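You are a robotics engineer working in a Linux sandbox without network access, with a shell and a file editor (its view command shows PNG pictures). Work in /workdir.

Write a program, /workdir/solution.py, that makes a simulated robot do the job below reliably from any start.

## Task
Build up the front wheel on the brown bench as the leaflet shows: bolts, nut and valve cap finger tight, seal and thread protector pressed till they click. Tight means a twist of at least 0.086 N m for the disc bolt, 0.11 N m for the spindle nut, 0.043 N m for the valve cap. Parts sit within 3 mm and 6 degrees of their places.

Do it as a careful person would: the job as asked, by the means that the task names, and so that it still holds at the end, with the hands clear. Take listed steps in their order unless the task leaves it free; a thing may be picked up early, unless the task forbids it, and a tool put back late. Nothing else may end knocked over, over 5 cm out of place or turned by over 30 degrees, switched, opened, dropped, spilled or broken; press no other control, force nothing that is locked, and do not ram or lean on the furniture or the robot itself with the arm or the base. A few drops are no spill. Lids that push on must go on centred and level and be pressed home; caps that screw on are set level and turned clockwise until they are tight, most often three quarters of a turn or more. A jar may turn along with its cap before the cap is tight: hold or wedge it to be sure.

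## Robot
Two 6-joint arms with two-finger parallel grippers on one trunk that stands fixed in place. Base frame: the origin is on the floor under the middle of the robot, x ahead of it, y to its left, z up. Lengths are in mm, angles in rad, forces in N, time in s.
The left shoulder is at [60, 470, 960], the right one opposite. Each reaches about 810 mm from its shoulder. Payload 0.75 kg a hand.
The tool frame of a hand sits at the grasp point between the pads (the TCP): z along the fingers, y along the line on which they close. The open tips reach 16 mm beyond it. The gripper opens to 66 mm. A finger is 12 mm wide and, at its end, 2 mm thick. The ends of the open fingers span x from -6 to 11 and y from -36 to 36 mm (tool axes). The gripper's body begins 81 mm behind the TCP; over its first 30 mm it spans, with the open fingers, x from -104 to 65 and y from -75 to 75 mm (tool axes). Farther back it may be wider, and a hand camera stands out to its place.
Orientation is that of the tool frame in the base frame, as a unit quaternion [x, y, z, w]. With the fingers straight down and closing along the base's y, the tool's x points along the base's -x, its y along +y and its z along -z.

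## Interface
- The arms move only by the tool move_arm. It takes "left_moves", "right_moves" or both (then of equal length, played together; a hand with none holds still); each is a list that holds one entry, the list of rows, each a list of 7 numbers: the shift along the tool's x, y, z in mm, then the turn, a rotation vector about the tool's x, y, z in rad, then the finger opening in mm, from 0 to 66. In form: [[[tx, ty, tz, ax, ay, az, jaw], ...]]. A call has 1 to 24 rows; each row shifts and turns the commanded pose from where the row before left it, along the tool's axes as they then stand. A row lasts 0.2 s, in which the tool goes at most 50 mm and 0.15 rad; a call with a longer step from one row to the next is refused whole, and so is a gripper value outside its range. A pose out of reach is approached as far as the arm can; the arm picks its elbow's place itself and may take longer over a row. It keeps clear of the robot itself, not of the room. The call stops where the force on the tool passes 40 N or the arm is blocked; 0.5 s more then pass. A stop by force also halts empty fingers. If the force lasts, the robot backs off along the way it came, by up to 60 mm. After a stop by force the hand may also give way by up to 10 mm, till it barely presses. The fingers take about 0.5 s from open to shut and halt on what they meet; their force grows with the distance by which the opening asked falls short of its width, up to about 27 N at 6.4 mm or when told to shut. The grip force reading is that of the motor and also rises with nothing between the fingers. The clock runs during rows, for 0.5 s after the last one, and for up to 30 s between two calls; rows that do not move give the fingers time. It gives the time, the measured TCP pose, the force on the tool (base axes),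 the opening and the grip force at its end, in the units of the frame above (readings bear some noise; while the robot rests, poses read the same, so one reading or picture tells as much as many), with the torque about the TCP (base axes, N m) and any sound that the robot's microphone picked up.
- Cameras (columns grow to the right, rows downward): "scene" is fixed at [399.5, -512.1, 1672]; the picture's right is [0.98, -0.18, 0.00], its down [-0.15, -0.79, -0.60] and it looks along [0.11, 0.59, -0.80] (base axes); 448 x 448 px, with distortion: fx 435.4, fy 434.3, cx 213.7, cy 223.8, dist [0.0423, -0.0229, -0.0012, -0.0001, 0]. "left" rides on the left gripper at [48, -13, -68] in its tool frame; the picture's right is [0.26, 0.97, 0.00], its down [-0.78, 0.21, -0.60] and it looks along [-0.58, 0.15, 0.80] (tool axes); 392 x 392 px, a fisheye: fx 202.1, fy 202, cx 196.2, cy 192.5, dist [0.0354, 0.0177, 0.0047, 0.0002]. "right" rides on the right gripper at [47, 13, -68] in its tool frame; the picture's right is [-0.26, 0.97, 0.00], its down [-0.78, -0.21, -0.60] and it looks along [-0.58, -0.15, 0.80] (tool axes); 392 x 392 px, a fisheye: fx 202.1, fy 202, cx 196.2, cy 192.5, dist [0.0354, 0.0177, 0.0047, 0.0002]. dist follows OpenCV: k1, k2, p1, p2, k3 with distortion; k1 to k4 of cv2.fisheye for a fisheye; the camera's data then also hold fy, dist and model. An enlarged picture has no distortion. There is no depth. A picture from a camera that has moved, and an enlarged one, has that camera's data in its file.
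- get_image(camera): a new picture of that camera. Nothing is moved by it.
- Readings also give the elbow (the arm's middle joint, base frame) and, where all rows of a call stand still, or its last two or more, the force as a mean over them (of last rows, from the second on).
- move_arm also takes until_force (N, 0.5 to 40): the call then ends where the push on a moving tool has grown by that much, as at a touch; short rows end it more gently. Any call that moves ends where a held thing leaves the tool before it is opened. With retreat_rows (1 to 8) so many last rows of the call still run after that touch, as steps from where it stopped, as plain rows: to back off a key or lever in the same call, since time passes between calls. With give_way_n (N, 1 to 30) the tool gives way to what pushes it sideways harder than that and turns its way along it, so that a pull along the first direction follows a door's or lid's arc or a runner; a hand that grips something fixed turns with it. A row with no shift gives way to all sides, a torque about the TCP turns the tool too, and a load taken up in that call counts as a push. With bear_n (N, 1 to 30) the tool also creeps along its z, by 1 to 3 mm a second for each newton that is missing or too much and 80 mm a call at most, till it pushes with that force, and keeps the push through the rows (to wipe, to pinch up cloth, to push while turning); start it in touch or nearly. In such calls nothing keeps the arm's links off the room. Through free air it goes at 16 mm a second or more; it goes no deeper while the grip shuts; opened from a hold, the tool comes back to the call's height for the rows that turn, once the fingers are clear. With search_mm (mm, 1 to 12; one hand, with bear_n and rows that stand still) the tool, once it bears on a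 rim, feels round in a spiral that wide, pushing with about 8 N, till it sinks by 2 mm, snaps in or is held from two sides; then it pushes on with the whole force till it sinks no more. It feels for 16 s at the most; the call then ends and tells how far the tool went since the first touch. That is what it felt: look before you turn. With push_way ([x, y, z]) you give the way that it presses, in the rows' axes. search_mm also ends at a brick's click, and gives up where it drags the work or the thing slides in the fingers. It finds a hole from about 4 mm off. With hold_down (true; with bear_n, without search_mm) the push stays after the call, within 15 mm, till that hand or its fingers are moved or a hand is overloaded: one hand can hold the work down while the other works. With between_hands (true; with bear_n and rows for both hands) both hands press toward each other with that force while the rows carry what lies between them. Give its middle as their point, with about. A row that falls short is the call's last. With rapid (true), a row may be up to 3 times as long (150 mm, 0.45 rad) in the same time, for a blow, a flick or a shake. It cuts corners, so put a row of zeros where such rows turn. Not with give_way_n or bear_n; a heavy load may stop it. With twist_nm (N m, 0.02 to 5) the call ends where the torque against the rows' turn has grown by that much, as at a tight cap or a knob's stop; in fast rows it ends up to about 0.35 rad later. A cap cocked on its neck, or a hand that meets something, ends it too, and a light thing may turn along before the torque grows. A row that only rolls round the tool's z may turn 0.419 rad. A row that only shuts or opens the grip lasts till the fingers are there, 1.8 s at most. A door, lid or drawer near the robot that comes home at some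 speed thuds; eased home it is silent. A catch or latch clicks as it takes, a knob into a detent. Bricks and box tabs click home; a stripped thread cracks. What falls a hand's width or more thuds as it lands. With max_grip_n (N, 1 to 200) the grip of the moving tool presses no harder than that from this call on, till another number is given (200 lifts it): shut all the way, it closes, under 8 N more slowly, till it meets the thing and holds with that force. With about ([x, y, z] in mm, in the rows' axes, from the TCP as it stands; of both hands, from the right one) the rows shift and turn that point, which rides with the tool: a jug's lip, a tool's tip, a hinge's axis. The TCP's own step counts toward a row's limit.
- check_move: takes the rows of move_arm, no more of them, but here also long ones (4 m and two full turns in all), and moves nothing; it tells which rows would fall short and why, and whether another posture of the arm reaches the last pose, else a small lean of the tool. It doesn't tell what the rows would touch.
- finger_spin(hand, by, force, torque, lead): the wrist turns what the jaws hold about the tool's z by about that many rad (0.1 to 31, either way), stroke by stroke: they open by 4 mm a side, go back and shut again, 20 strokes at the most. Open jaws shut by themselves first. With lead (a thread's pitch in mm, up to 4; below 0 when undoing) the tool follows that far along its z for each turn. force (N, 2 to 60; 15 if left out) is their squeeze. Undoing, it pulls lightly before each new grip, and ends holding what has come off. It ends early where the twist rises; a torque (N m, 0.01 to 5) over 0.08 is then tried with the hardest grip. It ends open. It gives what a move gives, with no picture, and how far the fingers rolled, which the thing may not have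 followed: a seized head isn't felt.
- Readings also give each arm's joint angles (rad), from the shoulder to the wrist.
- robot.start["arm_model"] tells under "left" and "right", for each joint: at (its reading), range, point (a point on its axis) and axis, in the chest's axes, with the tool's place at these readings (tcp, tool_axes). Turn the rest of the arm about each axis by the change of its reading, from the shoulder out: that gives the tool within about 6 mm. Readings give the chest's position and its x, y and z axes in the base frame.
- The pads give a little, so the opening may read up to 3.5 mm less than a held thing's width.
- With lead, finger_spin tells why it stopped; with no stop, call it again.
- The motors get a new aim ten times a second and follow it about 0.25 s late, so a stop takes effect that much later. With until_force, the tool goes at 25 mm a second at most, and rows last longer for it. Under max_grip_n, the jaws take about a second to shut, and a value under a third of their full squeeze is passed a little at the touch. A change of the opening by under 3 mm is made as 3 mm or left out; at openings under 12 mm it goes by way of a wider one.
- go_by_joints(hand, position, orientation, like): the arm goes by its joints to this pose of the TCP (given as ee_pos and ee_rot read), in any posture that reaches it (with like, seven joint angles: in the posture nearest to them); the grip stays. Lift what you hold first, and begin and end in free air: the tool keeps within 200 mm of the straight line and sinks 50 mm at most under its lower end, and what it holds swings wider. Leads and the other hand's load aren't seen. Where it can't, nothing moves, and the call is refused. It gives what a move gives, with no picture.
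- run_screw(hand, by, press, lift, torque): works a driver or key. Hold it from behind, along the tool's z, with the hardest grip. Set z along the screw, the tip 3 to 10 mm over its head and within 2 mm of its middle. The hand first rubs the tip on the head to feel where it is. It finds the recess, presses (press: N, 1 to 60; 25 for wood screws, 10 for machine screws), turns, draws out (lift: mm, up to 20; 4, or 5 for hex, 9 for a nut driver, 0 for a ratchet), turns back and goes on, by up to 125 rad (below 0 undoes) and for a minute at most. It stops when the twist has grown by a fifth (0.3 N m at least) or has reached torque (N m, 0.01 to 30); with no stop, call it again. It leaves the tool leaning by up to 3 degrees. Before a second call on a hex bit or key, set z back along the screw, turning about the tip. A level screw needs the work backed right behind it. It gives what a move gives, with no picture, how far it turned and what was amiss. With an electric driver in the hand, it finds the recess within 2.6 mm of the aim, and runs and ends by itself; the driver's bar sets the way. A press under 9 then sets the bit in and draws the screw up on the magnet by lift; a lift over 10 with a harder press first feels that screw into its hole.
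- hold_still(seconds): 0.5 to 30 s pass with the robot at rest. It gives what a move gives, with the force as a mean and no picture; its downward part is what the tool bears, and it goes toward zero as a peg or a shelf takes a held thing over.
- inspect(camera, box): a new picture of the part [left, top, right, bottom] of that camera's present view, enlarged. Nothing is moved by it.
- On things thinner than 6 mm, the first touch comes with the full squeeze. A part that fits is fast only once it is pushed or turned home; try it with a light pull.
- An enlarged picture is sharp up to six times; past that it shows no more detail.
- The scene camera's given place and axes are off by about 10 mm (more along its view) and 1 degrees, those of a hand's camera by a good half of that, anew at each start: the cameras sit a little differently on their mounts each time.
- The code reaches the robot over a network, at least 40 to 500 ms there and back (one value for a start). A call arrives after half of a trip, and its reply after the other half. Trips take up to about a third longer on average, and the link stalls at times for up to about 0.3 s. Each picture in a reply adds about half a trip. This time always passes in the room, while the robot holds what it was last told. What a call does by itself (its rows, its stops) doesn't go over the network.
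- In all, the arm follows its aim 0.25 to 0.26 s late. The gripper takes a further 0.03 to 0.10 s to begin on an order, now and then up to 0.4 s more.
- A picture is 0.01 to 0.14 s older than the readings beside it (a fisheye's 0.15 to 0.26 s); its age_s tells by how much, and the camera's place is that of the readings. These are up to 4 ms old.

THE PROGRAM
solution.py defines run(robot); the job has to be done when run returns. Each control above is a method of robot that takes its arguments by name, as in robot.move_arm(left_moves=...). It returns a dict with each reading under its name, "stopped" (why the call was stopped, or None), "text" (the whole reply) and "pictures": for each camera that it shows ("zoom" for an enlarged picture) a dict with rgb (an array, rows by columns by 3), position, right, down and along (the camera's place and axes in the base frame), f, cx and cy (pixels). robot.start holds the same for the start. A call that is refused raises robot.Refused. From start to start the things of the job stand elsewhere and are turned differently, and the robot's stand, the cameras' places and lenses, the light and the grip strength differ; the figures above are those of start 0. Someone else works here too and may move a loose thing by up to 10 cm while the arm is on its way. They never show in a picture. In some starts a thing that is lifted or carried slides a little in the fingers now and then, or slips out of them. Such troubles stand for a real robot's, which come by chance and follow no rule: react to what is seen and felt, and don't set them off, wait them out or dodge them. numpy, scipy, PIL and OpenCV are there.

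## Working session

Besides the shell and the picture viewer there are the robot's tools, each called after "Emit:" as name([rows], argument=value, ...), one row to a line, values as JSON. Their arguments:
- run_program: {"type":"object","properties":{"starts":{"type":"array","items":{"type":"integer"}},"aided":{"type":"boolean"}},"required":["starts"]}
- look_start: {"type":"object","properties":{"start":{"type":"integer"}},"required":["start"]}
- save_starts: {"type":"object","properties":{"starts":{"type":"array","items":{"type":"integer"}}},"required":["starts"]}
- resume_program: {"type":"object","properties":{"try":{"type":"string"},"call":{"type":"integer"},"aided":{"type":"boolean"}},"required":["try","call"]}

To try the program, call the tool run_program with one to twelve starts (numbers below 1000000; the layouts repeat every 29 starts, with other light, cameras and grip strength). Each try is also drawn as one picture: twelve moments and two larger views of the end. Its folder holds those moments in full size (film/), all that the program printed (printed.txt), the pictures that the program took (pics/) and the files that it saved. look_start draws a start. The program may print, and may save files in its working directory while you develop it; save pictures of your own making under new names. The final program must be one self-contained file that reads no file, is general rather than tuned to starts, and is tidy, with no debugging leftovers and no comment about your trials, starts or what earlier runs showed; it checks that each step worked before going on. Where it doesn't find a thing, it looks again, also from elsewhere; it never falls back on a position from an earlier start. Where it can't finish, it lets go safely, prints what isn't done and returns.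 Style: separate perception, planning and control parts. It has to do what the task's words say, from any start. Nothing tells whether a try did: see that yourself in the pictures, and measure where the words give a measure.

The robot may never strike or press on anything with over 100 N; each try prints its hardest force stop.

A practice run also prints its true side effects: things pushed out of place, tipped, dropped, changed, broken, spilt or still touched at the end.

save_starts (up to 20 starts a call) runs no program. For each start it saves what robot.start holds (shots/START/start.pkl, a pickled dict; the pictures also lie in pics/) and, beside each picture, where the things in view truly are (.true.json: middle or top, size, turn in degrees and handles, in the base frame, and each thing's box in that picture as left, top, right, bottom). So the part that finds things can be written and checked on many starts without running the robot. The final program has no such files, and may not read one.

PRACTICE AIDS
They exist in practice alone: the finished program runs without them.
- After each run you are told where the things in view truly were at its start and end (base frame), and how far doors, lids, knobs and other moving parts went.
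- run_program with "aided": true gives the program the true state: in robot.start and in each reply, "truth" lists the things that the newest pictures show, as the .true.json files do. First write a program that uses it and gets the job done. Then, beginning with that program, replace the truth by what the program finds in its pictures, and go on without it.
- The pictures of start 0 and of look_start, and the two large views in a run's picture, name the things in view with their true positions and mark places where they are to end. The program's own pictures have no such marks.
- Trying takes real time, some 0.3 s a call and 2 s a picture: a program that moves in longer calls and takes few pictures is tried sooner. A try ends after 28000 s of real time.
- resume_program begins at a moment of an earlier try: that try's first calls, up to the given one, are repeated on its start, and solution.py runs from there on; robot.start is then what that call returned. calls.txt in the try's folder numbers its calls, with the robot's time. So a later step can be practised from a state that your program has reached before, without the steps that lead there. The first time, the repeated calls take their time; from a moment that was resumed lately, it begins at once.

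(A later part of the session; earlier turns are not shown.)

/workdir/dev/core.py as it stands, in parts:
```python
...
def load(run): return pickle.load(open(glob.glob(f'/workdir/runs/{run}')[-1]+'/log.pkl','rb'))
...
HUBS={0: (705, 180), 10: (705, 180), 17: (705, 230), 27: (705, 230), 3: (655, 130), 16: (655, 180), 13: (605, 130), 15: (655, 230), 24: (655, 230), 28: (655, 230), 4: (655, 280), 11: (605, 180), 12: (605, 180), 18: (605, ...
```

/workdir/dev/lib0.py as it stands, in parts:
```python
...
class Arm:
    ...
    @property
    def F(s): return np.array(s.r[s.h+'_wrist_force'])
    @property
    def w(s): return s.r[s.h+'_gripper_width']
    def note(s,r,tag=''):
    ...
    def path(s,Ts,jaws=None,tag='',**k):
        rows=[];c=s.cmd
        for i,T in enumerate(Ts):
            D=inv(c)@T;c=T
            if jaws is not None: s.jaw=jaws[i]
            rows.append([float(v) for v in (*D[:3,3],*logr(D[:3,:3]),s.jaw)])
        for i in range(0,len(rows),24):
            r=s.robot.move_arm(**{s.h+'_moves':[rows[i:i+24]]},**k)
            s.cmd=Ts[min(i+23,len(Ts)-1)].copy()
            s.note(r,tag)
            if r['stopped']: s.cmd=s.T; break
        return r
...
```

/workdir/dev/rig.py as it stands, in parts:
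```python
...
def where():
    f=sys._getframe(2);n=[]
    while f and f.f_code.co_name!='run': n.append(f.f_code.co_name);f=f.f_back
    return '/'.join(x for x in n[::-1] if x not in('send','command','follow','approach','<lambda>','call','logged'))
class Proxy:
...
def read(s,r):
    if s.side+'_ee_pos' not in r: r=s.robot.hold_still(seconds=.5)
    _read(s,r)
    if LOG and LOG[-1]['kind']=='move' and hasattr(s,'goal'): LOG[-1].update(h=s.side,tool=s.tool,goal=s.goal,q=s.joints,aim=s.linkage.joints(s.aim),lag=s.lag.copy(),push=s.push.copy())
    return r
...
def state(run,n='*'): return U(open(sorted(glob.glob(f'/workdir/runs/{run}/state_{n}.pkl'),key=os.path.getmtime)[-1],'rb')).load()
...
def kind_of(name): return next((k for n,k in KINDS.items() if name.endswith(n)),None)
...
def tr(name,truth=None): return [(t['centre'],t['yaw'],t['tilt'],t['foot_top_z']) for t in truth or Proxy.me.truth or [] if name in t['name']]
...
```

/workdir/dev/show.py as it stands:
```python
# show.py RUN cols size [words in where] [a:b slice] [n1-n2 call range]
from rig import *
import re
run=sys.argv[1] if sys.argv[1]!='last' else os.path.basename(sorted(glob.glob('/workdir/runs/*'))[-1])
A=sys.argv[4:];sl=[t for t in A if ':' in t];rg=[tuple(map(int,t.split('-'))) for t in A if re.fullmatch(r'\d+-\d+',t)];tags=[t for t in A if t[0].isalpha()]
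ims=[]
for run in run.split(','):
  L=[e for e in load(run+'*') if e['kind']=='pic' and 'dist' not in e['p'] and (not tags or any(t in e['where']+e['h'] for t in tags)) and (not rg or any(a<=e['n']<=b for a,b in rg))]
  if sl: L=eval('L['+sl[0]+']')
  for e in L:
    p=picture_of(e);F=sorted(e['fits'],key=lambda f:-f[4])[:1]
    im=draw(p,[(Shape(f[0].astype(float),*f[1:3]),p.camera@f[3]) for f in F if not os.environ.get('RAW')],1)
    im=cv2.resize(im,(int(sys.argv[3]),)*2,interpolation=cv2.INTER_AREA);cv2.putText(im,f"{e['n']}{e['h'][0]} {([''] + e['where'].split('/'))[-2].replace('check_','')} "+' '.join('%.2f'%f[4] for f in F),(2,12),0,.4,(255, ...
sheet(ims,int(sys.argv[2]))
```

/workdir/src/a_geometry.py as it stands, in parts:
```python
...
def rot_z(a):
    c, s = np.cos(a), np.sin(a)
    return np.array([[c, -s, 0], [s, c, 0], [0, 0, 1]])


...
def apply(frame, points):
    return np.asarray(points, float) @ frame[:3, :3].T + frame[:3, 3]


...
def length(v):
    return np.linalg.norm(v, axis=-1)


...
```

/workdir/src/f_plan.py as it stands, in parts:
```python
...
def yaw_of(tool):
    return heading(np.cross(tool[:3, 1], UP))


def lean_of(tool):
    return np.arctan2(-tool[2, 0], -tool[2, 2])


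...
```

```bash
cd /workdir; cat src/i_shop.py src/e_sight.py
```

```text
# =====================================================================================
# Control: getting to know the workplace, and fetching parts in it
# =====================================================================================

STANDS = {BOLT: (COLLAR, 7.5), WASHER: (NUT, 10)}     # what can bear a part, and how high


class Workshop:
    """The two hands, the wheel and the parts."""

    def __init__(self, robot):
        self.room = Room()
        linkages = {side: Linkage(shoulder) for side, shoulder in SHOULDERS.items()}
        self.calibration = Calibration(linkages)
        arms = [Arm(robot, side, self.calibration, Planner(linkage, self.room))
                for side, linkage in linkages.items()]
        self.left, self.right = self.hands = [Hand(arm, Eye(robot, arm)) for arm in arms]
        self.parts, self.mounted, self.disc = [], [], None
        self.landmark, self.hub_shape = None, HUB_SHAPE

    def get_bearings(self):
        for hand in (self.right, self.left):
            hand.find_fingers()
        self.find_wheel()
        for hand, count in ((self.left, 11), (self.right, 7)):
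            self.calibrate(hand, count)
            hand.park()

    def find_wheel(self):
        hand = self.left
        for x, y, distance in ((620, 230, 330), (600, 230, 260), (560, 60, 300), (620, 400, 300)):
            middle = np.array([x, y, FLANGE])
            hand.arm.travel(hand.planner.views(middle, distance)[0][1])
            fit = hand.eye.find_hub(middle, 150)
            if fit is not None:
                self.mark_wheel(fit.pose)
                return
        raise Trouble("the wheel's hub isn't to be seen")

    def note_wheel(self):
        wheel = self.calibration.landmarks[self.landmark]
        for part in self.mounted:
            part.pose = pose(at=apply(wheel @ inverse(self.room.wheel), part.place))
        self.room.note_wheel(wheel)

    def mark_wheel(self, seen):
        """Makes the hub, seen in a new place, a new landmark."""
        guess = pose(rot_z(heading(seen[:3, 0])), [*seen[:2, 3], FLANGE])
        self.landmark = self.calibration.new_landmark(guess, [30, 30, 0.3, 1e-3, 1e-3, 0.1])
        self.note_wheel()

    def watch_wheel(self):
        """Looks whether the wheel has shifted on the bench, and if so measures it anew."""
        hand, hub = self.use(self.left), self.room.hub
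        hand.arm.jaw = hand.arm.OPEN
        for reach, (_, tool) in zip((8, 25, 60, 110), hand.planner.views(hub, 190)):
            hand.arm.travel(tool)
            fit, picture = hand.eye.check_hub(self.hub_shape, [self.room.wheel], reach), hand.eye.picture
            if fit is not None:
                shift = picture.on_level(fit.pose[:3, 3], hub[2]) - hub
                turn = twist_between(self.room.wheel, fit.pose)[5]
                say("wheel", shift, turn / DEG, fit.support)
                if length(shift) + 50 * abs(turn) > 1.3:
                    self.mark_wheel(fit.pose)
                    self.calibrate(hand, 4)
                return
        raise Trouble("the wheel's hub isn't to be seen")

    def calibrate(self, hand, count):
        """Looks at the hub from many postures, which brings out the errors of the readings."""
        seen, side = 0, hand.arm.side
        for tool in hand.planner.varied_views(self.room.hub, 2 * count):
            hand.arm.travel(tool)
            fit = hand.eye.check_hub(self.hub_shape, [self.room.wheel], 40 if seen < 4 else 14)
            if fit is not None:
                self.calibration.add(side, hand.eye.picture, self.landmark, fit, 0.004)
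                self.note_wheel()
                seen += 1
            if seen == count:
                break
        if seen < 4:
            raise Trouble(f"the {side} camera can't make out the hub")

    def scan(self, cells, choice):
        """Gives a picture of each patch of the bench, by the hand that has the better view."""
        plan = [(cell, *max(((hand, hand.planner.views(cell)) for hand in self.hands),
                            key=lambda option: [merit for merit, _ in option[1]])) for cell in cells]
        for cell, hand, views in sorted(plan, key=lambda item: item[1].arm.side):
            if views:
                self.use(hand).arm.travel(views[choice % len(views)][1])
                yield hand.eye, hand.eye.look(cell + 10 * UP, 90), cell

    def use(self, hand):
        """Gives the hand, with the other one out of its way."""
        (self.right if hand is self.left else self.left).park()
        return hand

    def survey(self):
        """Finds all the parts, looking from other sides as long as one is missing."""
        found = []
        for choice in (0, 2, 5):
            for eye, picture, cell in self.scan(bench_cells(self.room.hub), choice):
                found += eye.find_parts(picture, cell)
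                if self.disc is None:
                    self.disc = eye.find_disc(picture, cell)
            self.parts = likeliest_parts(found, [] if self.disc is None else [self.disc])
            if self.disc is not None and len(self.parts) == sum(s.count for s in KIT.values()):
                break
        self.note_parts()

    def note_parts(self):
        if self.disc is not None:
            self.room.posts["disc"] = [(*self.disc[:2, 3], 110, DISC_REST)]
        for part in self.parts:
            self.room.note(part)
            if KIT[part.kind].rest:
                part.stand = part.kind
                self.room.posts.setdefault(part.kind, []).append((*part.place[:2], 22, BENCH + 20))

    def seek(self, part):
        """Looks for a part again, near its last place first and then all over the bench."""
        others = [post for other in self.parts if other is not part
                  for post in self.room.posts.get(other, ())]
        cells = sorted(bench_cells(self.room.hub), key=lambda cell: length(cell - part.place))
        self.room.posts.pop(part, None)
        for some, choice in ((cells[:9], 0), (cells[9:], 0), (cells, 2), (cells, 5)):
            found = [item for eye, picture, cell in self.scan(some, choice)
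                     for item in eye.find_parts(picture, cell, others)]
            for seen in likeliest_parts(found, []):
                if seen.kind is part.kind:
                    part.pose, part.landmark = seen.pose, None
                    self.room.forget(part.place)
                    self.room.note(part)
                    say("found again", part.kind.name, part.place)
                    return
        raise Trouble(f"the {part.kind.name} isn't to be seen")

    def seek_disc(self):
        for choice in (0, 2):
            for eye, picture, cell in self.scan(bench_cells(self.room.hub), choice):
                disc = eye.find_disc(picture, cell)
                if disc is not None:
                    return disc
        raise Trouble("the brake disc isn't to be seen")

    def clear_hands(self):
        """Lifts the hands and sets down what they hold; gives the parts that they have lost."""
        lost = set()
        for hand in self.hands:
            if hand.part is not None and not (hand.part in self.parts and hand.holds()):
                lost.add(hand.part)
                hand.part = None
            hand.withdraw()
        for hand in self.hands:
            if hand.part is not None:
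                self.set_down(self.use(hand), (self.left.planner, LEANS))
        return lost

    def recover(self, trouble):
        """Clears the hands after a step went wrong, and finds what has gone astray."""
        lost = self.clear_hands() | {getattr(trouble, "part", None)}
        if self.mounted:
            self.watch_wheel()
        for part in lost.intersection(self.parts):
            self.seek(part)

    def part(self, kind):
        for part in self.parts:
            if part.kind is kind:
                return part
        raise Trouble(f"the {kind.name} isn't to be seen")

    def fetch(self, kind, leans):
        """Brings a part into the left hand, which is to hold it with one of these leans."""
        part = self.part(kind)
        for _ in range(3):
            if self.left.grasp_for(part, leans).tool is None:
                (self.ferry_to_stand if kind in STANDS else self.ferry)(part, leans)
        self.use(self.left).take(part, leans)

    def ferry(self, part, leans, later=()):
        """Sets a part down where the left hand can take it with one of these leans."""
        grasp, hand = max(((hand.grasp_for(part), hand) for hand in self.hands), key=lambda o: o[0])
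        if grasp.merit < -2:
            raise Trouble(f"no free way to the {part.kind.name}")
        taker = self.left.planner, leans
        spot = handover_spot(self.room, [Handover(part.kind, [taker, (hand.planner, LEANS)]), *later])
        fitting = [lean for lean in LEANS if spot is not None and Handover(
            part.kind, [taker, (hand.planner, [lean])]).rate(spot)[0] > 36]
        self.use(hand).take(part, fitting if hand.grasp_for(part, fitting).merit > 0 else None)
        self.set_down(hand, taker, later)

    def set_down(self, hand, taker, later=()):
        """Stands the held part on a free place, if it can be on one that suits the taker."""
        giver = hand.planner, [hand.lean]
        for taker, later in [(taker, later)] * 3 + [((hand.planner, LEANS[2:]), ())] * 2:
            handover = Handover(hand.part.kind, [giver, taker])
            spot = handover_spot(self.room, [handover, *later])
            if spot is not None:
                hand.glance_ahead(spot)
                if self.room.is_free(spot):
                    return hand.put(spot, handover.rate(spot)[1])
        raise Trouble("there is no free place on the bench")

    def ferry_to_stand(self, part, leans):
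        """Hands over a part that can't be taken off the bare bench, with another as its stand."""
        kind, height = STANDS[part.kind]
        stand, hand = self.part(kind), max(self.hands, key=lambda hand: hand.grasp_for(part, LEANS))

        def handover(choice):
            return Handover(part.kind, [(hand.planner, choice), (self.left.planner, leans)], height)

        def fitting(merit):
            return [lean for lean in choice if handover([lean]).rate(stand.place, [stand])[0] > merit]

        choice = [lean for lean in LEANS if hand.grasp_for(part, [lean]).merit > 0]
        if not fitting(38):
            self.ferry(stand, LEANS, [handover(choice)])
        self.use(hand).hover(stand, LEANS)
        hand.see(stand, 15)
        hand.take(part, fitting(38) or fitting(0))
        _, turn = handover([hand.lean]).rate(stand.place, [stand])
        hand.put(stand.place + height * UP, turn, stand)


# =====================================================================================
# Perception: looking at things with a hand's camera
# =====================================================================================

FINGER_HULL = np.array([[9, -1, 17], [-3, -1, 17], [9, 3, 17], [30, 0, -40], [-35, 0, -70],
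                        [30, 37, -40], [-35, 42, -75], [30, 0, -60], [-20, 0, -85]], float)
FINGER_FACES = np.array([[0, 0, 1, -16.3], [0, -1, -0.095, 1.85], [0, 1, 0.41, -8.4],
                         [-1, 0, 0.35, -7.6], [1, 0, 0.3, -12.8]])
STANDING = [6, 6, 2.5, 0.02, 0.02, 0.1]     # how far a standing part may be from where it's sought
BENCH_TINT = np.array([0.23, 0.2])          # logs of its red to green and green to blue
SEATED = [1, 1, 1, 0.01, 0.01, 0.1]
IN_HAND = np.array([1, 0.6, 1, 0.015, 0.04, 0.08])


def has_tint(picture, top, signs):
    """Whether the top of a part that would be at this place has the right colour."""
    own, bench = (picture.colour(top + radius * level(np.arange(24) * 15 * DEG))
                  for radius in (signs.patch, 27))
    if own is None or bench is None:
        return False
    tint = BENCH_TINT - np.diff(np.log((own + 8) / (bench + 8)))
    if signs.hue is None:
        return length(tint) < 0.22
    return length(tint) > 0.35 and abs(wrap(heading(tint) - signs.hue)) < 22 * DEG


def likeliest_parts(found, discs):
    """Of all that might be parts, the best ones: no more than the kit has, and one to a place."""
    parts = []
    for _, part in sorted(found, key=lambda item: -item[0]):
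        if (sum(other.kind is part.kind for other in parts) < KIT[part.kind].count
                and all(length((part.place - other.place)[:2]) > 26 for other in parts)
                and all(length(part.place[:2] - disc[:2, 3]) > 110 for disc in discs)):
            parts.append(part)
    return parts


def fit_held(picture, shape, tool, hold):
    """The fit of a part between the pads, where it may have slid or swivelled."""
    best = fit_shape(picture, shape, tool @ hold, IN_HAND / 4, (5, 3, 2, 2, 1.5, 1, 1))
    if best.support < 0.8:
        across = unit(np.cross(PAD - LENS, [0, 1, 0]))
        slid = [tool @ shifted(turned(hold, rot_y(a * DEG), PAD), s * across + d * unit(PAD - LENS))
                for a, s, d in product(range(-20, 21, 5), np.arange(-8, 8, 0.5), (-6, -3, 0, 3, 6))]
        slid.sort(key=lambda guess: -edge_score(picture, shape, guess))
        other = max((fit_shape(picture, shape, guess, IN_HAND) for guess in [best.pose] + slid[:6]),
                    key=lambda fit: fit.support)
        if other.support > max(best.support + 0.12, 0.6):
            return other
    return best


class Eye:
    """The camera on one hand."""

    def __init__(self, robot, arm):
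        self.robot, self.arm, self.side = robot, arm, arm.side
        self.calibration = arm.calibration
        self.lens = Picture(robot.get_image(camera=self.side)["pictures"][self.side])

    def aimed(self, picture):
        """The picture with its camera's pose by the latest calibration."""
        joints = self.calibration.joints_at(self.side, picture)
        picture.camera = (self.calibration.true_tool(self.side, joints)
                          @ self.calibration.mounts[self.side])
        return picture

    def look(self, point, radius, beyond_fingers=True):
        """An enlarged picture of what lies round this point."""
        self.arm.come_to_rest()
        mount, size = self.calibration.mounts[self.side], self.lens.size
        self.lens.camera = self.arm.tool @ mount
        half = self.lens.data["f"] * np.arctan(radius / length(point - self.lens.camera[:3, 3]))
        half = np.clip(half, size / 12, size / 2 - 1)
        middle = np.clip(self.lens.pixels(point), half, size - half)
        box = [round(v) for v in (*(middle - half), *(middle + half))]
        reply = self.robot.inspect(camera=self.side, box=box)
        picture = self.aimed(Picture(reply["pictures"]["zoom"]))
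        for side in (-1, 1) * beyond_fingers:
            hull = (FINGER_HULL + [0, self.arm.width / 2, 0]) * [1, side, 1]
            picture.hide(apply(picture.camera @ inverse(mount), hull))
        if beyond_fingers and len(self.arm.load) and not self.arm.weight:
            picture.hide(apply(picture.camera @ inverse(mount), self.arm.load), 6)
        self.picture = picture
        return picture

    def look_between_fingers(self, point, radius):
        picture = self.look(point, radius, beyond_fingers=False)
        for side in (-1, 1):
            finger = pose(np.diag([1, side, 1]), [0, -self.arm.width / 2, 0])
            picture.screens.append(FINGER_FACES @ finger @ self.calibration.mounts[self.side])
        return picture

    def look_at_fingers(self):
        """A picture that is cut out alike every time."""
        self.arm.come_to_rest()
        return self.look(self.arm.tool[:3, 3], 80, beyond_fingers=False)

    def check_fingers(self, pictures, support):
        """Learns how the camera sits on its mount from the open fingers, dark in all pictures."""
        picture = Picture({**pictures[0].data, "rgb": np.max([p.rgb for p in pictures], 0)})
        picture.camera = self.calibration.mounts[self.side]
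        guesses = [pose(at=depth * unit(TIP - picture.camera[:3, 3])) for depth in range(-34, 35, 2)]
        fit = search_shape(picture, fingers_shape(self.arm.OPEN), guesses, 18,
                           [8, 8, 8, 0.012, 0.012, 0.012], tries=8)
        if fit.good(support):
            self.calibration.mounts[self.side] = inverse(fit.from_camera)
        return fit.good(support)

    def find_hub(self, middle, reach):
        """The fit of the bare hub somewhere round this place, or None."""
        picture = self.look(middle, reach + 50)
        spots = [spot for scale in (0.94, 1, 1.06) for spot in
                 spot_rings(picture, middle, reach, scale * np.array([50, 28.5, 19]), 1.2, 2)]
        for place, _ in sorted(spots, key=lambda spot: -spot[1])[:4]:
            guesses = [pose(rot_z(turn * DEG), place + depth * unit(place - picture.camera[:3, 3]))
                       for turn, depth in product(range(-42, 45, 6), (-24, -12, 0, 12, 24))]
            fit = self.check_hub(HUB_SHAPE, guesses, 5)
            if fit is not None:
                return fit
        return None

    def check_hub(self, shape, guesses, reach):
        """The fit of the hub within reach of the guesses, or None."""
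        picture = self.look(guesses[0][:3, 3] + 10 * UP, 58 + reach)
        sight = unit(guesses[0][:3, 3] - picture.camera[:3, 3])
        guesses = [shifted(turned(guess, from_rotvec(roll * reach / 700 * sight), guess[:3, 3]),
                           depth * reach / 3 * sight)
                   for guess, depth, roll in product(guesses, (0, -1, 1), (0, -1, 1))]
        fit = search_shape(picture, shape, guesses, reach, [10, 10, 10, 0.05, 0.05, 0.05], tries=8)
        return fit if fit.good(0.7, 0.5) else None

    def find_parts(self, picture, cell, known=()):
        """What may be parts, other than the known posts, in a picture of a patch of the bench."""
        found = []
        for x, y, radius, top in known:
            if length(cell[:2] - [x, y]) < 150:
                picture.hide(post_points((x, y), radius, BENCH, top, 2))
        for kind, signs in KIT.items():
            tops = cell + (signs.rest + kind.height) * UP
            for top, score in spot_rings(picture, tops, 72, signs.rings, 0.6, signs.count + 2):
                if score > 0.25 and has_tint(picture, top, signs):
                    part = Part(kind, pose(at=top - kind.height * UP))
                    fit = self.fit_standing(part, 4)
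                    if fit.good(0.5, 0.7):
                        part.pose = pose(rot_z(heading(fit.pose[:3, 0])), part.place)
                        found.append((score + fit.support + kind.width / 100, part))
        return found

    def find_disc(self, picture, cell):
        """The pose of the disc if it lies on its rest in this patch of the bench, or None."""
        middle = np.array([cell[0], cell[1], DISC_REST])
        for place, score in spot_rings(picture, middle, 72, (28.65, 54.9), 1.2, 1):
            if score > 0.25:
                return self.check_disc([pose(rot_z(a * DEG), place) for a in range(-45, 45, 3)], 6)
        return None

    def fit_standing(self, part, reach):
        kind = part.kind
        picture = self.look(part.middle, 0.6 * max(kind.width, kind.height) + reach + 8)
        turns = np.arange(-3, 3) * 10 * DEG if kind.flats else [0]
        return search_shape(picture, kind.shape, [part.pose @ pose(rot_z(a)) for a in turns], reach,
                            STANDING)

    def check_standing(self, part, reach):
        """Looks for a part near its last place; a sighting refines that and the calibration."""
        kind, fit, picture = part.kind, self.fit_standing(part, reach), self.picture
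        top = picture.on_level(apply(fit.pose, kind.height * UP), part.top[2])
        if not fit.good(0.5) or reach > 10 and not has_tint(picture, top, KIT[kind]):
            return False
        if part.landmark is None or length(top - part.top) > 4:
            upright = pose(rot_z(heading(fit.pose[:3, 0])), top - kind.height * UP)
            part.landmark = self.calibration.new_landmark(upright, [9, 9, 0.4, 0.01, 0.01, 0.1])
        self.calibration.add(self.side, picture, part.landmark, fit, size_doubt=0.02)
        part.pose = self.calibration.landmarks[part.landmark]
        return True

    def check_held(self, kind, hold):
        """The pose in the tool's frame of a part that was last known to have this one, or None."""
        tool = self.arm.tool
        picture = self.look_between_fingers(apply(tool @ hold, kind.height / 2 * UP),
                                            0.6 * max(kind.width, kind.height) + 12)
        shape = kind.shape + kind.underside
        if kind.squeeze:
            shape = shape.narrowed(min(1, (self.arm.width + 1.6) / kind.width))
        fit = fit_held(picture, shape, tool, hold)
        return inverse(tool) @ fit.pose if fit.good(0.5, 0.3) else None

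    def check_height(self, part, low, high):
        """Finds how high on its axis a part sits that has been set on the wheel."""
        kind, heights, axis = part.kind, np.arange(low, high, 0.5), part.place * [1, 1, 0]
        picture = self.look_between_fingers(axis + (heights.mean() + kind.height / 2) * UP,
                                            0.6 * max(kind.width, kind.height + high - low) + 8)
        shape = (kind.shape + kind.underside).above(min(SPIGOT - low, kind.height - 1)
                                                    if kind is not BOLT else 15)
        if kind not in (BOLT, CAP, PROTECTOR):
            shape += solid(6, kind.height, SPINDLE_TOP - heights.mean())
        if high + kind.height < SPIGOT:
            picture.keep(apply(pose(at=axis), ring(18.5, SPIGOT).edges[:, :3]))
        turns = np.arange(-6, 6) * 5 * DEG if kind.flats else [0]
        guesses = [pose(rot_z(a), axis + z * UP) for a, z in product(turns, heights)]
        fit = search_shape(picture, shape, guesses, 0.5, SEATED, tries=8)
        top, eye = apply(fit.pose, kind.height * UP), picture.camera[:3, 3]
        z = eye[2] - (eye - top)[2] * length((eye - axis)[:2]) / length((eye - top)[:2])
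        say("height", kind.name, z - kind.height, fit.pose[:3, 3] - axis, heading(fit.pose[:3, 0]) / DEG, fit.support, fit.in_view)
        if fit.good(0.45, 0.2):
            part.pose = pose(at=axis + (z - kind.height) * UP)
        return fit.good(0.45, 0.2)

    def check_disc(self, guesses, reach):
        """The pose of the disc's upper face near one of the guesses, or None."""
        picture = self.look(guesses[0][:3, 3], 100)
        fit = search_shape(picture, DISC_SHAPE, guesses, reach, [5, 5, 5, 0.1, 0.1, 0.1], tries=12)
        fit = fit_shape(picture, DISC_SHAPE, fit.pose, [5, 5, 5, 0.1, 0.1, 0.1])
        return fit.pose if fit.good(0.6, 0.25) else None

    def find_disc_on_hub(self, wheel):
        """The pose of the disc round the spindle, level or tipped off the spigot, or None."""
        seat = wheel @ pose(at=DISC_THICKNESS * UP)
        offsets = [r * level(a) for r, count in ((0, 1), (8, 6), (16, 12))
                   for a in np.arange(count) * 2 * np.pi / count]
        guesses = [seat @ pose(from_rotvec(tip * DEG * np.cross(UP, unit(offset))) @ rot_z(a * DEG),
                               offset + 3 * length(unit(offset)) * UP)
                   for offset, tip, a in product(offsets, (0, 3, 6), range(-16, 17, 4))
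                   if offset.any() or not tip]
        disc = self.check_disc(guesses, 5)
        if disc is None or length(disc[:3, 3] - seat[:3, 3]) > 2.5:
            return disc
        spindle = fit_shape(self.picture, SPINDLE_SHAPE, wheel, [1, 1, 0.01, 1e-3, 1e-3, 1e-3])
        error = (spindle.pose - wheel)[:3, 3] * spindle.good()
        say("spindle", error, spindle.support, (disc - seat)[:3, 3])
        return pose(disc[:3, :3], self.picture.on_level(disc[:3, 3], seat[2, 3]) - error)
```

```bash
cd /workdir/runs; for s in 11:709:800 2:739:830 15:1120:1202 26:1008:1110; do IFS=: read n a b <<<$s; echo "== $n"; awk -v a=$a -v b=$b '{x=substr($1,2)+0; if(x>=a&&x<=b)print}' 060_start$n/said.txt | cut -c1-170 | head -32; done
```

```text
== 11
[709 877s] cp 5
[712 880s] wheel [0.28 0.25 0.  ] -0.07 0.89
[738 912s] hold disc bolt 10.80 [-0.15 -0.27 -0.08  0.14 -0.16  0.12]
[742 917s] put disc bolt [ 1.64  1.12 -0.04]
[763 947s] fetched disc bolt 45.36
[766 953s] hold disc bolt 10.80 [ 2.92 -0.04 -1.73  0.1   0.24 -0.39]
[771 958s] try [0. 0. 0.] [-0.35  0.13 -2.12]
[774 961s] hold disc bolt 10.80 [-0.03 -0.16 -0.09 -0.02 -0.2   0.1 ]
[774 961s] in [ 1.92  0.74 -4.92]
[777 966s] stroke 45.00 1.03 -46.97 [-28.5   27.49  -3.5 ]
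[781 972s] height disc bolt 865.70 [  0.42   0.85 865.42] 27.62 0.46 1.00 [(859.0, 1.0)]
[783 975s] missed 28.80 [-0.4   3.83 -2.65]
[787 979s] missed 29.10 [2.36 3.56 0.92]
[789 981s] missed 29.10 [2.63 3.21 1.16]
[793 985s] missed 29.40 [2.86 2.74 0.56]
[794 986s] TROUBLE the disc bolt doesn't come tight @screw<fit_bolt
== 2
[739 932s] cp 5
[742 934s] wheel [0.04 0.21 0.  ] 0.02 0.85
[770 973s] hold disc bolt 12.20 [ 0.05 -0.18  0.09  0.08  0.16 -0.22]
[774 979s] put disc bolt [ 1.3  -0.01  0.43]
[792 1009s] fetched disc bolt 39.98
[795 1015s] hold disc bolt 10.90 [-0.19 -0.16 -1.69 -0.1   2.01  0.79]
[806 1025s] try [0. 0. 0.] [-0.34 -0.06 -3.4 ]
[809 1028s] hold disc bolt 10.90 [ 0.21  0.02  0.39 -0.08  0.39  0.1 ]
[809 1028s] in [ 1.58 -1.49 -4.81]
[812 1032s] stroke 40.00 0.37 -47.63 [-28.18  27.82  -3.49]
[816 1038s] height disc bolt 857.90 [ -0.39  -0.29 858.24] 2.84 0.27 1.00 [(857.0, 30.0)]
[820 1043s] missed 29.10 [ 3.14  4.82 -0.23]
[824 1046s] missed 29.40 [1.96 5.01 0.27]
[825 1047s] TROUBLE the disc bolt doesn't come tight @screw<fit_bolt
== 15
[1120 1738s] cp 7
[1123 1740s] wheel [0.22 1.01 0.  ] 0.03 0.85
[1147 1773s] hold disc bolt 10.80 [-0.51 -0.88 -2.6  -0.06  2.92  1.07]
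[1151 1778s] put disc bolt [-1.17 -0.08 -1.4 ]
[1171 1808s] fetched disc bolt 35.07
[1174 1813s] hold disc bolt 10.80 [ 2.79 -0.22 -2.45 -0.26 -2.09  2.47]
[1181 1820s] try [0. 0. 0.] [-0.15 -0.36 -2.77]
[1184 1823s] hold disc bolt 10.80 [ 0.05 -0.28  0.1   0.16  0.35 -0.17]
[1184 1823s] in [ 1.49 -0.15 -6.07]
[1187 1826s] stroke 35.00 34.71 -73.29 None
[1191 1832s] height disc bolt 859.32 [ -0.17   0.44 859.24] -10.72 0.38 1.00 [(854.0, -42.0), (857.0, -90.0), (854.0, -46.0)]
[1195 1836s] missed 3.70 [ 0.59 -3.47  1.13]
[1199 1840s] missed 3.40 [-0.04 -0.79  0.32]
[1200 1841s] TROUBLE the disc bolt doesn't come tight @screw<fit_bolt
== 26
[1008 1540s] cp 6
[1011 1544s] wheel [ 0.24 -0.02  0.  ] -0.03 0.82
[1031 1604s] hold short collar 19.50 [-0.41 -0.13 -0.25  0.07 -1.05  0.  ]
[1035 1609s] put short collar [ 0.17 -1.27 -0.57]
[1057 1649s] hold disc bolt 10.90 [ 0.3  -0.76 -2.05 -0.21 -0.25  0.78]
[1061 1655s] put disc bolt [ 0.32 -1.69 -1.95]
[1077 1683s] fetched disc bolt 4.93
[1081 1692s] hold disc bolt 10.90 [ 0.51  0.91 -1.27  0.8   0.41 -0.12]
[1088 1699s] try [0. 0. 0.] [-0.55  0.21 -4.23]
[1091 1702s] hold disc bolt 10.90 [ 0.33  0.12  0.24 -0.04  0.56  0.18]
[1091 1702s] in [ 0.27 -0.07 -6.19]
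[1094 1706s] stroke 5.00 -13.20 -130.20 None
[1098 1714s] height disc bolt 860.61 [  0.3   -0.47 860.23] 13.84 0.49 1.00 [(854.0, 45.0), (863.0, -43.0)]
[1101 1717s] missed 3.90 [ 0.5  -1.02  0.27]
[1103 1720s] missed 3.40 [-0.11 -1.75  0.39]
[1105 1722s] missed 4.90 [-0.13 -1.03  0.28]
[1107 1724s] missed 3.90 [-0.13 -0.93  0.38]
[1108 1726s] TROUBLE the disc bolt doesn't come tight @screw<fit_bolt
```

```bash
cd /workdir/dev; cat > mv.py <<'EOF'
# mv.py RUN a b [thing]: the moves between two calls, toe from the hub
from rig import *
run=sys.argv[1] if sys.argv[1]!='last' else os.path.basename(sorted(glob.glob('/workdir/runs/*'))[-1]);a,b=map(int,sys.argv[2:4])
hub=state('*_start'+run.split('start')[1]).room.hub*[1,1,0];np.set_printoptions(precision=1);last=None
for e in load(run):
    if a<=e['n']<=b and e['kind']=='move' and 'tool' in e and e['name']!='hold_still' and not('approach' in e['where'] or 'settle' in e['where'] and e['name']=='move_arm' and not os.environ.get('ALL')):
        h=e['h'];print(e['n'],e['where'][-16:],apply(e['tool'],TOE)-hub,'g',apply(e['goal'],TOE)-hub,'y%d l%d'%(yaw_of(e['tool'])/DEG,lean_of(e['tool'])/DEG),e['r'][h+'_gripper_width'],np.round(e['r'][h+'_wrist_force']),(e['r']['stopped'] or '')[:50],e['r'].get('heard') or '')
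    elif a<=e['n']<=b and e['kind']=='pic' and sys.argv[4:] and e.get('truth'):
        t=[(list(np.round(np.array(t[0])-hub)),t[1],t[2]) for t in tr(sys.argv[4],e['truth']) if t[0][2]>780 or sys.argv[5:]]
        if t!=last: print(e['n'],str(t).replace('np.float64',''))
        last=t
EOF
python3 mv.py 060_start11 764 781 bolt; python3 mv.py 060_start26 1086 1098 bolt; python3 show.py 060_start11 4 260 763-781; cp /tmp/m.png /tmp/a.png;  python3 show.py 060_start26 4 260 1078-1098; cp /tmp/m.png /tmp/b.png; python3 show.py 060_start15 4 260 1172-1191; cp /tmp/m.png /tmp/c.png; python3 - <<'EOF'
import cv2,numpy as np
ims=[cv2.imread(f'/tmp/{n}.png') for n in 'abc'];w=max(i.shape[1] for i in ims)
cv2.imwrite('/tmp/m.png',np.vstack([np.pad(i,((0,0),(0,w-i.shape[1]),(0,0))) for i in ims]))
EOF
```

```text
764 art/enter/travel [ 31.2 -25.7 902.4] g [ 28.6 -27.6 904.5] y-43 l45 10.8 [ 2. -0.  4.]  
766 [([(34.0), (-35.0), (897.0)], -46.0, 0)]
769 art/enter/settle [ 26.5 -25.2 891. ] g [ 26.5 -25.5 891.2] y-43 l45 10.8 [-12.   6.   3.]  
770 read/start/enter [ 24.1 -23.5 886. ] g [ 26.5 -25.5 891.2] y-43 l45 10.8 [16. -9. -5.]  
771 read/start/enter [ 26.2 -25.3 885.1] g [ 26.5 -25.5 884.2] y-43 l45 10.8 [-11.   5.   3.]  
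772 enter/shift/move [ 28.3 -24.6 882.3] g [ 26.5 -25.5 879.2] y-43 l46 10.8 [-2.  1.  4.]  
774 [([(31.0), (-34.0), (877.0)], -45.0, 1)]
775 hread/lower/move [ 28.2 -24.5 882.2] g [ 26.7 -25.5 879.8] y-42 l45 10.8 [-10.   4.   2.]  
776 read/let_go/grip [ 28.1 -25.2 882.5] g [ 26.7 -25.5 879.8] y-42 l45 20.7 [-5.  2.  3.]  
777 let_go/rise/move [ 24.9 -26.1 916.6] g [ 26.7 -25.5 916.3] y-43 l45 20.7 [ 3. -1. -9.]  
778 olt/screw/travel [ 28.9 -14.1 914.6] g [ 30.3 -15.  915. ] y1 l45 46.8 [ 2. -1.  5.]  
779 screw/gauge/move [ 28.8 -15.4 905.1] g [ 30.3 -15.  906. ] y0 l44 46.8 [ 0. -0.  4.]  
781 [([(33.0), (-28.0), (875.0)], 1.0, 62)]
1086 art/enter/settle [ 25.3  34.5 890.2] g [ 25.4  33.9 890.8] y-71 l5 10.9 [-19.   7.  -2.]  
1087 read/start/enter [ 22.3  37.2 886. ] g [ 25.4  33.9 890.8] y-71 l4 10.9 [ 27. -11.   0.]  
1088 read/start/enter [ 24.9  34.1 882.5] g [ 25.4  33.9 883.8] y-71 l5 10.9 [-21.   8.  -2.]  
1089 enter/shift/move [ 25.2  34.2 880.3] g [ 25.4  33.9 878.8] y-71 l5 10.9 [15. -7. 14.]  
1091 [([(26.0), (-26.0), (866.0)], 45.0, 0), ([(25.0), (31.0), (877.0)], -132.0, 1)]
1092 hread/lower/move [ 24.1  34.3 880.5] g [ 25.1  34.3 879. ] y-71 l5 10.9 [ 30. -12.  -1.]  
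1093 read/let_go/grip [ 24.5  34.5 880.9] g [ 25.1  34.3 879. ] y-71 l6 20.8 [ 6. -2.  2.]  
1094 let_go/rise/move [ 27.2  34.2 919.4] g [ 25.1  34.3 917.1] y-71 l6 20.8 [ 0. -0. -7.]  
1095 olt/screw/travel [ 20.4  30.  912.9] g [ 22.5  29.2 915. ] y-13 l4 20.8 [ 4. -2.  5.]  
1096 screw/gauge/move [ 20.7  29.7 878.3] g [ 22.5  29.2 879.8] y-12 l4 20.8 [ 4. -1.  5.]  
1098 [([(26.0), (-26.0), (866.0)], 45.0, 0), ([(35.0), (27.0), (876.0)], -43.0, 73)]
```

View /tmp/m.png

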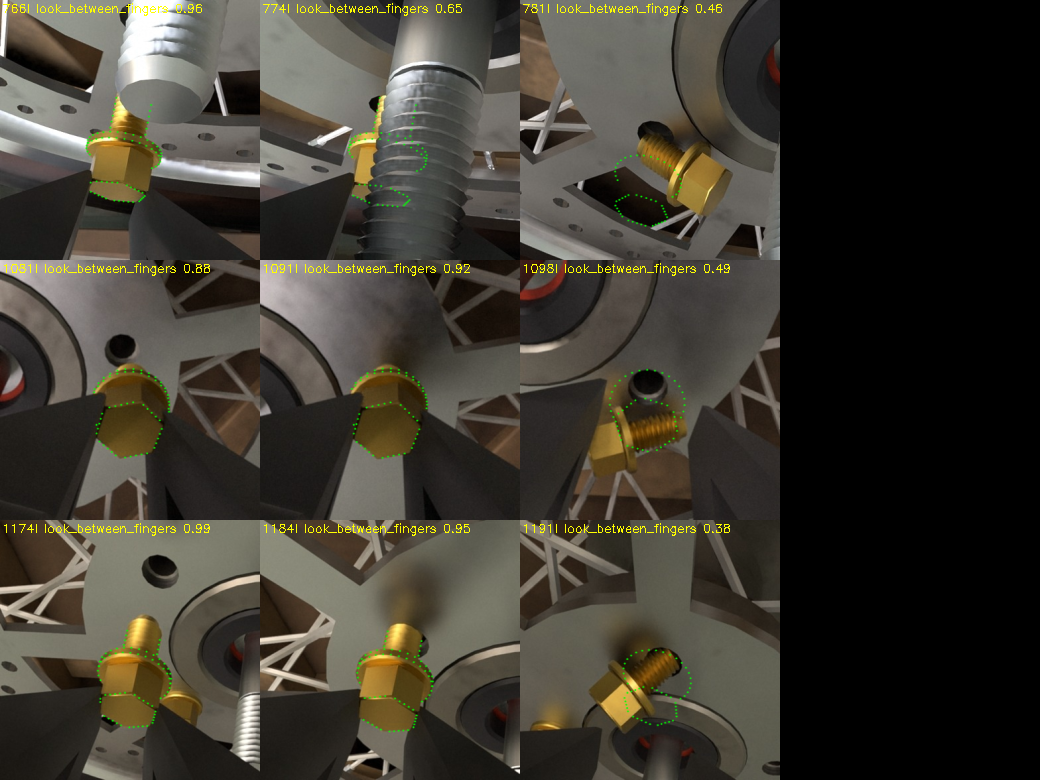

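```bash
cd /workdir/dev; cat core.py | head -60; cat > hs.py <<'EOF'
# error of the held part's estimated middle (radial-of-tool, lateral, z), by grasp and by picture
from rig import *
np.set_printoptions(precision=1)
for run in sorted(glob.glob('/workdir/runs/%s_*'%sys.argv[1])):
    run=os.path.basename(run);st=int(run.split('start')[1]);L=load(run)
    S=state(run,min(int(f.split('_')[-1][:-4]) for f in glob.glob(f'/workdir/runs/{run}/state_*')))
    off=S.room.hub-[*HUBS[st%29],865];out=[];prev=0
    for e in L:
        if e['kind']=='pic' and 'hold' in e and 'enter' in e['where'] and e['fits']:
            if e['n']-prev<45: continue
            prev=e['n']
            f=e['fits'][-1];seen=e['camera']@f[3];g=e['tool']@e['hold']
            T=[t for t in e['truth'] if kind_of(t['name']) and length(np.array(t['centre'])+off-seen[:3,3])<36 and t['centre'][2]>885]
            if not T: continue
            t=max(T,key=lambda t:t['centre'][2]);k=kind_of(t['name']);R=rot_z(-yaw_of(e['tool']))
            c=np.array(t['centre'])+off
            print(st,e['n'],k.name[-7:],'l%d'%(lean_of(e['tool'])/DEG),'grasp',R@(apply(g,k.height/2*UP)-c),'pic',R@(apply(seen,k.height/2*UP)-c),'%.2f'%f[4])
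EOF
python3 hs.py 060 | sort -k3,3 -s | awk '{$1=$1};1'
```

```text
import os
os.environ.setdefault('OMP_NUM_THREADS','1');os.environ.setdefault('OPENBLAS_NUM_THREADS','1')
import glob, pickle, time, sys, json
for _f in sorted(glob.glob('/workdir/src/*.py')): exec(compile(open(_f).read(),_f,'exec'))
from PIL import Image
np.set_printoptions(precision=2,suppress=True,linewidth=200)
def sheet(ims,cols,out='/tmp/m.png',size=None):
    if size: ims=[cv2.resize(i,(size,size),interpolation=cv2.INTER_AREA if i.shape[0]>size else cv2.INTER_CUBIC) for i in ims]
    ims=list(ims)+[ims[0]*0]*(-len(ims)%cols)
    Image.fromarray(np.vstack([np.hstack(ims[i:i+cols]) for i in range(0,len(ims),cols)])).save(out)
def draw(pic,items=(),s=2,text=''):
    im=cv2.resize(pic.rgb,None,fx=s,fy=s,interpolation=cv2.INTER_CUBIC)
    for k,(shape,P) in enumerate(items):
        _,uv,_=outline(pic,shape,inverse(pic.camera)@P)
        if not len(uv): continue
        fr=pic.sample(pic.free,uv)
        for p,f in zip(np.clip((uv+.5)*s-.5,-99,5000),fr): cv2.circle(im,(int(p[0]*16),int(p[1]*16)),12,[(0,255,0),(0,200,255),(255,0,255)][k%3] if f>.5 else (255,0,0),-1,cv2.LINE_AA,4)
    cv2.putText(im,text,(4,13*s),0,.45*s,(255,255,0),s)
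    return im
def load(run): return pickle.load(open(glob.glob(f'/workdir/runs/{run}')[-1]+'/log.pkl','rb'))
LINK={'left':Linkage([60,470,960]),'right':Linkage([60,-470,960])}
MOUNT0={'left':pose(from_rotvec([-0.5434,-0.4183,1.2642]),[48.3,-12.4,-70.2]),'right':pose(from_rotvec([-0.4478,-0.5824,1.7592]),[48,12.6,-67.5])}
def show_err(c,side):
    e=c.errors[side];return f"dq {e[:6]/DEG} mount {e[6:9]} {e[9:12]/DEG} sag {e[12:]/DEG}"
def truth0(st):
    d={}
    for c in ['scene','left','right']:
        for t in json.load(open(f'/workdir/shots/{st%29}/pics/000_{c}.true.json'))['things']: d[(t['name'],tuple(t['centre']))]=t
    return list(d.values())

HUBS={0: (705, 180), 10: (705, 180), 17: (705, 230), 27: (705, 230), 3: (655, 130), 16: (655, 180), 13: (605, 130), 15: (655, 230), 24: (655, 230), 28: (655, 230), 4: (655, 280), 11: (605, 180), 12: (605, 180), 18: (605, 180), 2: (605, 230), 14: (605, 230), 20: (605, 230), 5: (605, 280), 19: (605, 280), 9: (605, 330), 1: (555, 180), 21: (555, 280), 6: (555, 230), 7: (555, 230), 8: (555, 230), 22: (555, 230), 23: (555, 230), 25: (555, 230), 26: (555, 230)}
21 1643 collar l5 grasp [ 0.7 0.8 -1.3] pic [-1.3 0.8 -0.8] 0.76
9 1756 collar l14 grasp [-0.2 -0.9 -1.5] pic [-0.3 -0.8 -0.7] 0.89
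1 373 bearing l15 grasp [-0.7 0.1 -0.7] pic [-0.4 0. -0.2] 0.96
11 391 bearing l21 grasp [ 0.8 0.2 -0.7] pic [ 0.4 0.2 -0.5] 0.95
13 381 bearing l24 grasp [0.1 0.5 0.4] pic [-0. 0.2 -0.4] 0.98
15 396 bearing l25 grasp [ 0.7 0.4 -0.8] pic [ 0.1 0.3 -0.9] 0.94
17 724 bearing l44 grasp [ 0.6 -0.7 0.3] pic [ 0.2 -0.5 0.2] 0.96
2 369 bearing l29 grasp [ 0.4 0.5 -0.4] pic [-0.1 0.3 -0.4] 0.94
21 376 bearing l4 grasp [-0.4 0.2 -0.1] pic [-0.7 0.4 0.2] 0.97
26 389 bearing l19 grasp [0.8 0.1 0.1] pic [ 0.3 0.3 -0. ] 0.95
29 448 bearing l49 grasp [-0.8 0.6 -0.1] pic [-0.3 0.7 0.5] 0.95
5 419 bearing l25 grasp [ 1. -0.3 0.4] pic [ 0.6 -0.3 0.2] 0.97
9 454 bearing l9 grasp [ 2.1 -0.8 -0.6] pic [ 0.4 -0.7 -0.6] 0.97
1 306 ce tube l19 grasp [ 0.2 -0.1 -0.2] pic [-0.7 0.2 0.4] 0.73
11 322 ce tube l24 grasp [ 0.6 -0.3 0.2] pic [-0.6 -0.4 0.5] 0.89
13 313 ce tube l29 grasp [ 0.9 -0.7 0.2] pic [-0.9 -0.6 1.2] 0.87
15 317 ce tube l34 grasp [0. 0.1 0.2] pic [-1. -0.2 -0. ] 0.83
17 647 ce tube l45 grasp [ 0.5 0. -1. ] pic [-0.5 -0.3 -0.2] 0.77
2 289 ce tube l34 grasp [-0.5 0.3 0.5] pic [-0.7 0.5 0. ] 0.84
21 307 ce tube l9 grasp [ 1.6 -0.2 0. ] pic [ 0.3 -0. 0.3] 0.62
26 316 ce tube l15 grasp [ 0.7 -0.4 -1.3] pic [-0.6 -0.3 0.8] 0.74
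29 300 ce tube l44 grasp [1. 0.5 0.2] pic [-0.1 0.4 0.2] 0.86
29 377 ce tube l45 grasp [-0.3 -0.2 1.3] pic [-0.2 0.2 0.3] 0.81
3 306 ce tube l40 grasp [-0.1 -0.6 0.1] pic [-0.7 -0.3 -0.1] 0.88
5 287 ce tube l29 grasp [ 2.3 -0.4 0.4] pic [ 0.1 -0.5 0.8] 0.77
9 377 ce tube l15 grasp [ 0.5 -0.2 -0.8] pic [-1. -0.2 0.1] 0.76
21 1751 dle nut l19 grasp [ 0.3 0.4 -0.9] pic [-0.2 0.1 -0.6] 0.77
9 1906 dle nut l10 grasp [ 0.4 -0.5 -1.1] pic [ 0.2 -0.7 -0.6] 0.81
9 2183 otector l19 grasp [-0.1 -0.2 -0. ] pic [-0.3 -0.3 0. ] 0.91
11 766 sc bolt l45 grasp [-0.9 0.9 0.2] pic [ 2. 1. -1.4] 0.96
15 701 sc bolt l39 grasp [ 0.4 0.7 -0.6] pic [ 0.1 0.5 -0.8] 0.81
15 928 sc bolt l34 grasp [-0.8 1.6 -0.4] pic [ 0.1 1.2 -1.4] 0.96
15 1174 sc bolt l35 grasp [0.1 1.6 0.7] pic [ 2.2 1.4 -1.6] 0.99
17 1083 sc bolt l55 grasp [-0.2 -0.8 -0.8] pic [-0.2 -0.7 -0.6] 0.66
17 1355 sc bolt l54 grasp [ 0.2 -0.4 0.7] pic [ 0.4 -0.5 0.4] 0.89
17 1687 sc bolt l49 grasp [-0. -0.2 -0.1] pic [ 0.3 -0.2 0.1] 0.90
2 795 sc bolt l40 grasp [-1. 2.1 -0.3] pic [-0.6 2. -1.7] 0.94
21 770 sc bolt l4 grasp [-0.5 -0.9 -0.8] pic [ 0. -0.6 -2. ] 0.95
21 1110 sc bolt l5 grasp [ 0.2 -0.8 -0.9] pic [ 1.1 -0.5 -2.6] 0.95
21 1306 sc bolt l5 grasp [-0.6 1.3 -1.6] pic [-0.4 1.2 -1.4] 0.93
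21 1484 sc bolt l4 grasp [ 0.3 1.2 -0.7] pic [ 0.2 1.2 -2.2] 0.98
26 775 sc bolt l10 grasp [ 1.3 -0.4 -0.7] pic [ 2.3 -0.3 -3.1] 0.98
26 1081 sc bolt l4 grasp [ 1.5 -0.1 -0.9] pic [ 2. 0.6 -2. ] 0.88
9 696 sc bolt l14 grasp [ 1.2 0.4 -0.3] pic [ 1.2 0.7 -1.3] 0.99
9 1096 sc bolt l29 grasp [ 2.8 -1. -0.9] pic [ 1.7 -1. -1.2] 0.94
9 1370 sc bolt l14 grasp [ 0.4 -1.2 -0.1] pic [ 0.2 -1.4 0.1] 0.84
9 1593 sc bolt l4 grasp [ 2.2 -1. -0.6] pic [ 0.9 -0.9 -2.4] 1.00
1 516 st seal l15 grasp [-0.5 0.2 0.3] pic [ 1.2 0.3 -1.7] 0.76
11 553 st seal l34 grasp [ 0.3 0.4 -0.8] pic [ 0.1 0.2 -0.3] 0.87
13 538 st seal l30 grasp [-0.5 0.7 0.7] pic [-0.5 0.5 0.4] 0.82
15 504 st seal l30 grasp [-0. 0.5 0.8] pic [ 1.1 0.4 -1.6] 0.87
17 874 st seal l40 grasp [-0.3 -0.1 -0. ] pic [ 0.5 -0.1 -0.1] 0.75
2 455 st seal l24 grasp [-1.2 0. -0.1] pic [-0.8 0.1 0.8] 0.67
21 483 st seal l4 grasp [-0.1 0.5 -1. ] pic [-0.5 0.6 -1.2] 0.78
26 518 st seal l10 grasp [-0.3 -0.1 -0.4] pic [ 1.2 0.3 -2.8] 0.77
29 578 st seal l44 grasp [-1.4 1.2 2.8] pic [ 0.2 0.7 -0.1] 0.87
5 520 st seal l15 grasp [ 2.6 -1. 0.9] pic [ 0. -0.9 -0.1] 0.78
9 557 st seal l9 grasp [ 0.9 -0.2 0.1] pic [ 0.1 -0.2 -0.1] 0.71
21 1691 washer l4 grasp [-0.1 0.5 -0.9] pic [ 0. 0.3 -0.9] 0.63
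9 1808 washer l14 grasp [-0.6 -1.4 -1.6] pic [-0.2 -1. -0.8] 0.64
```

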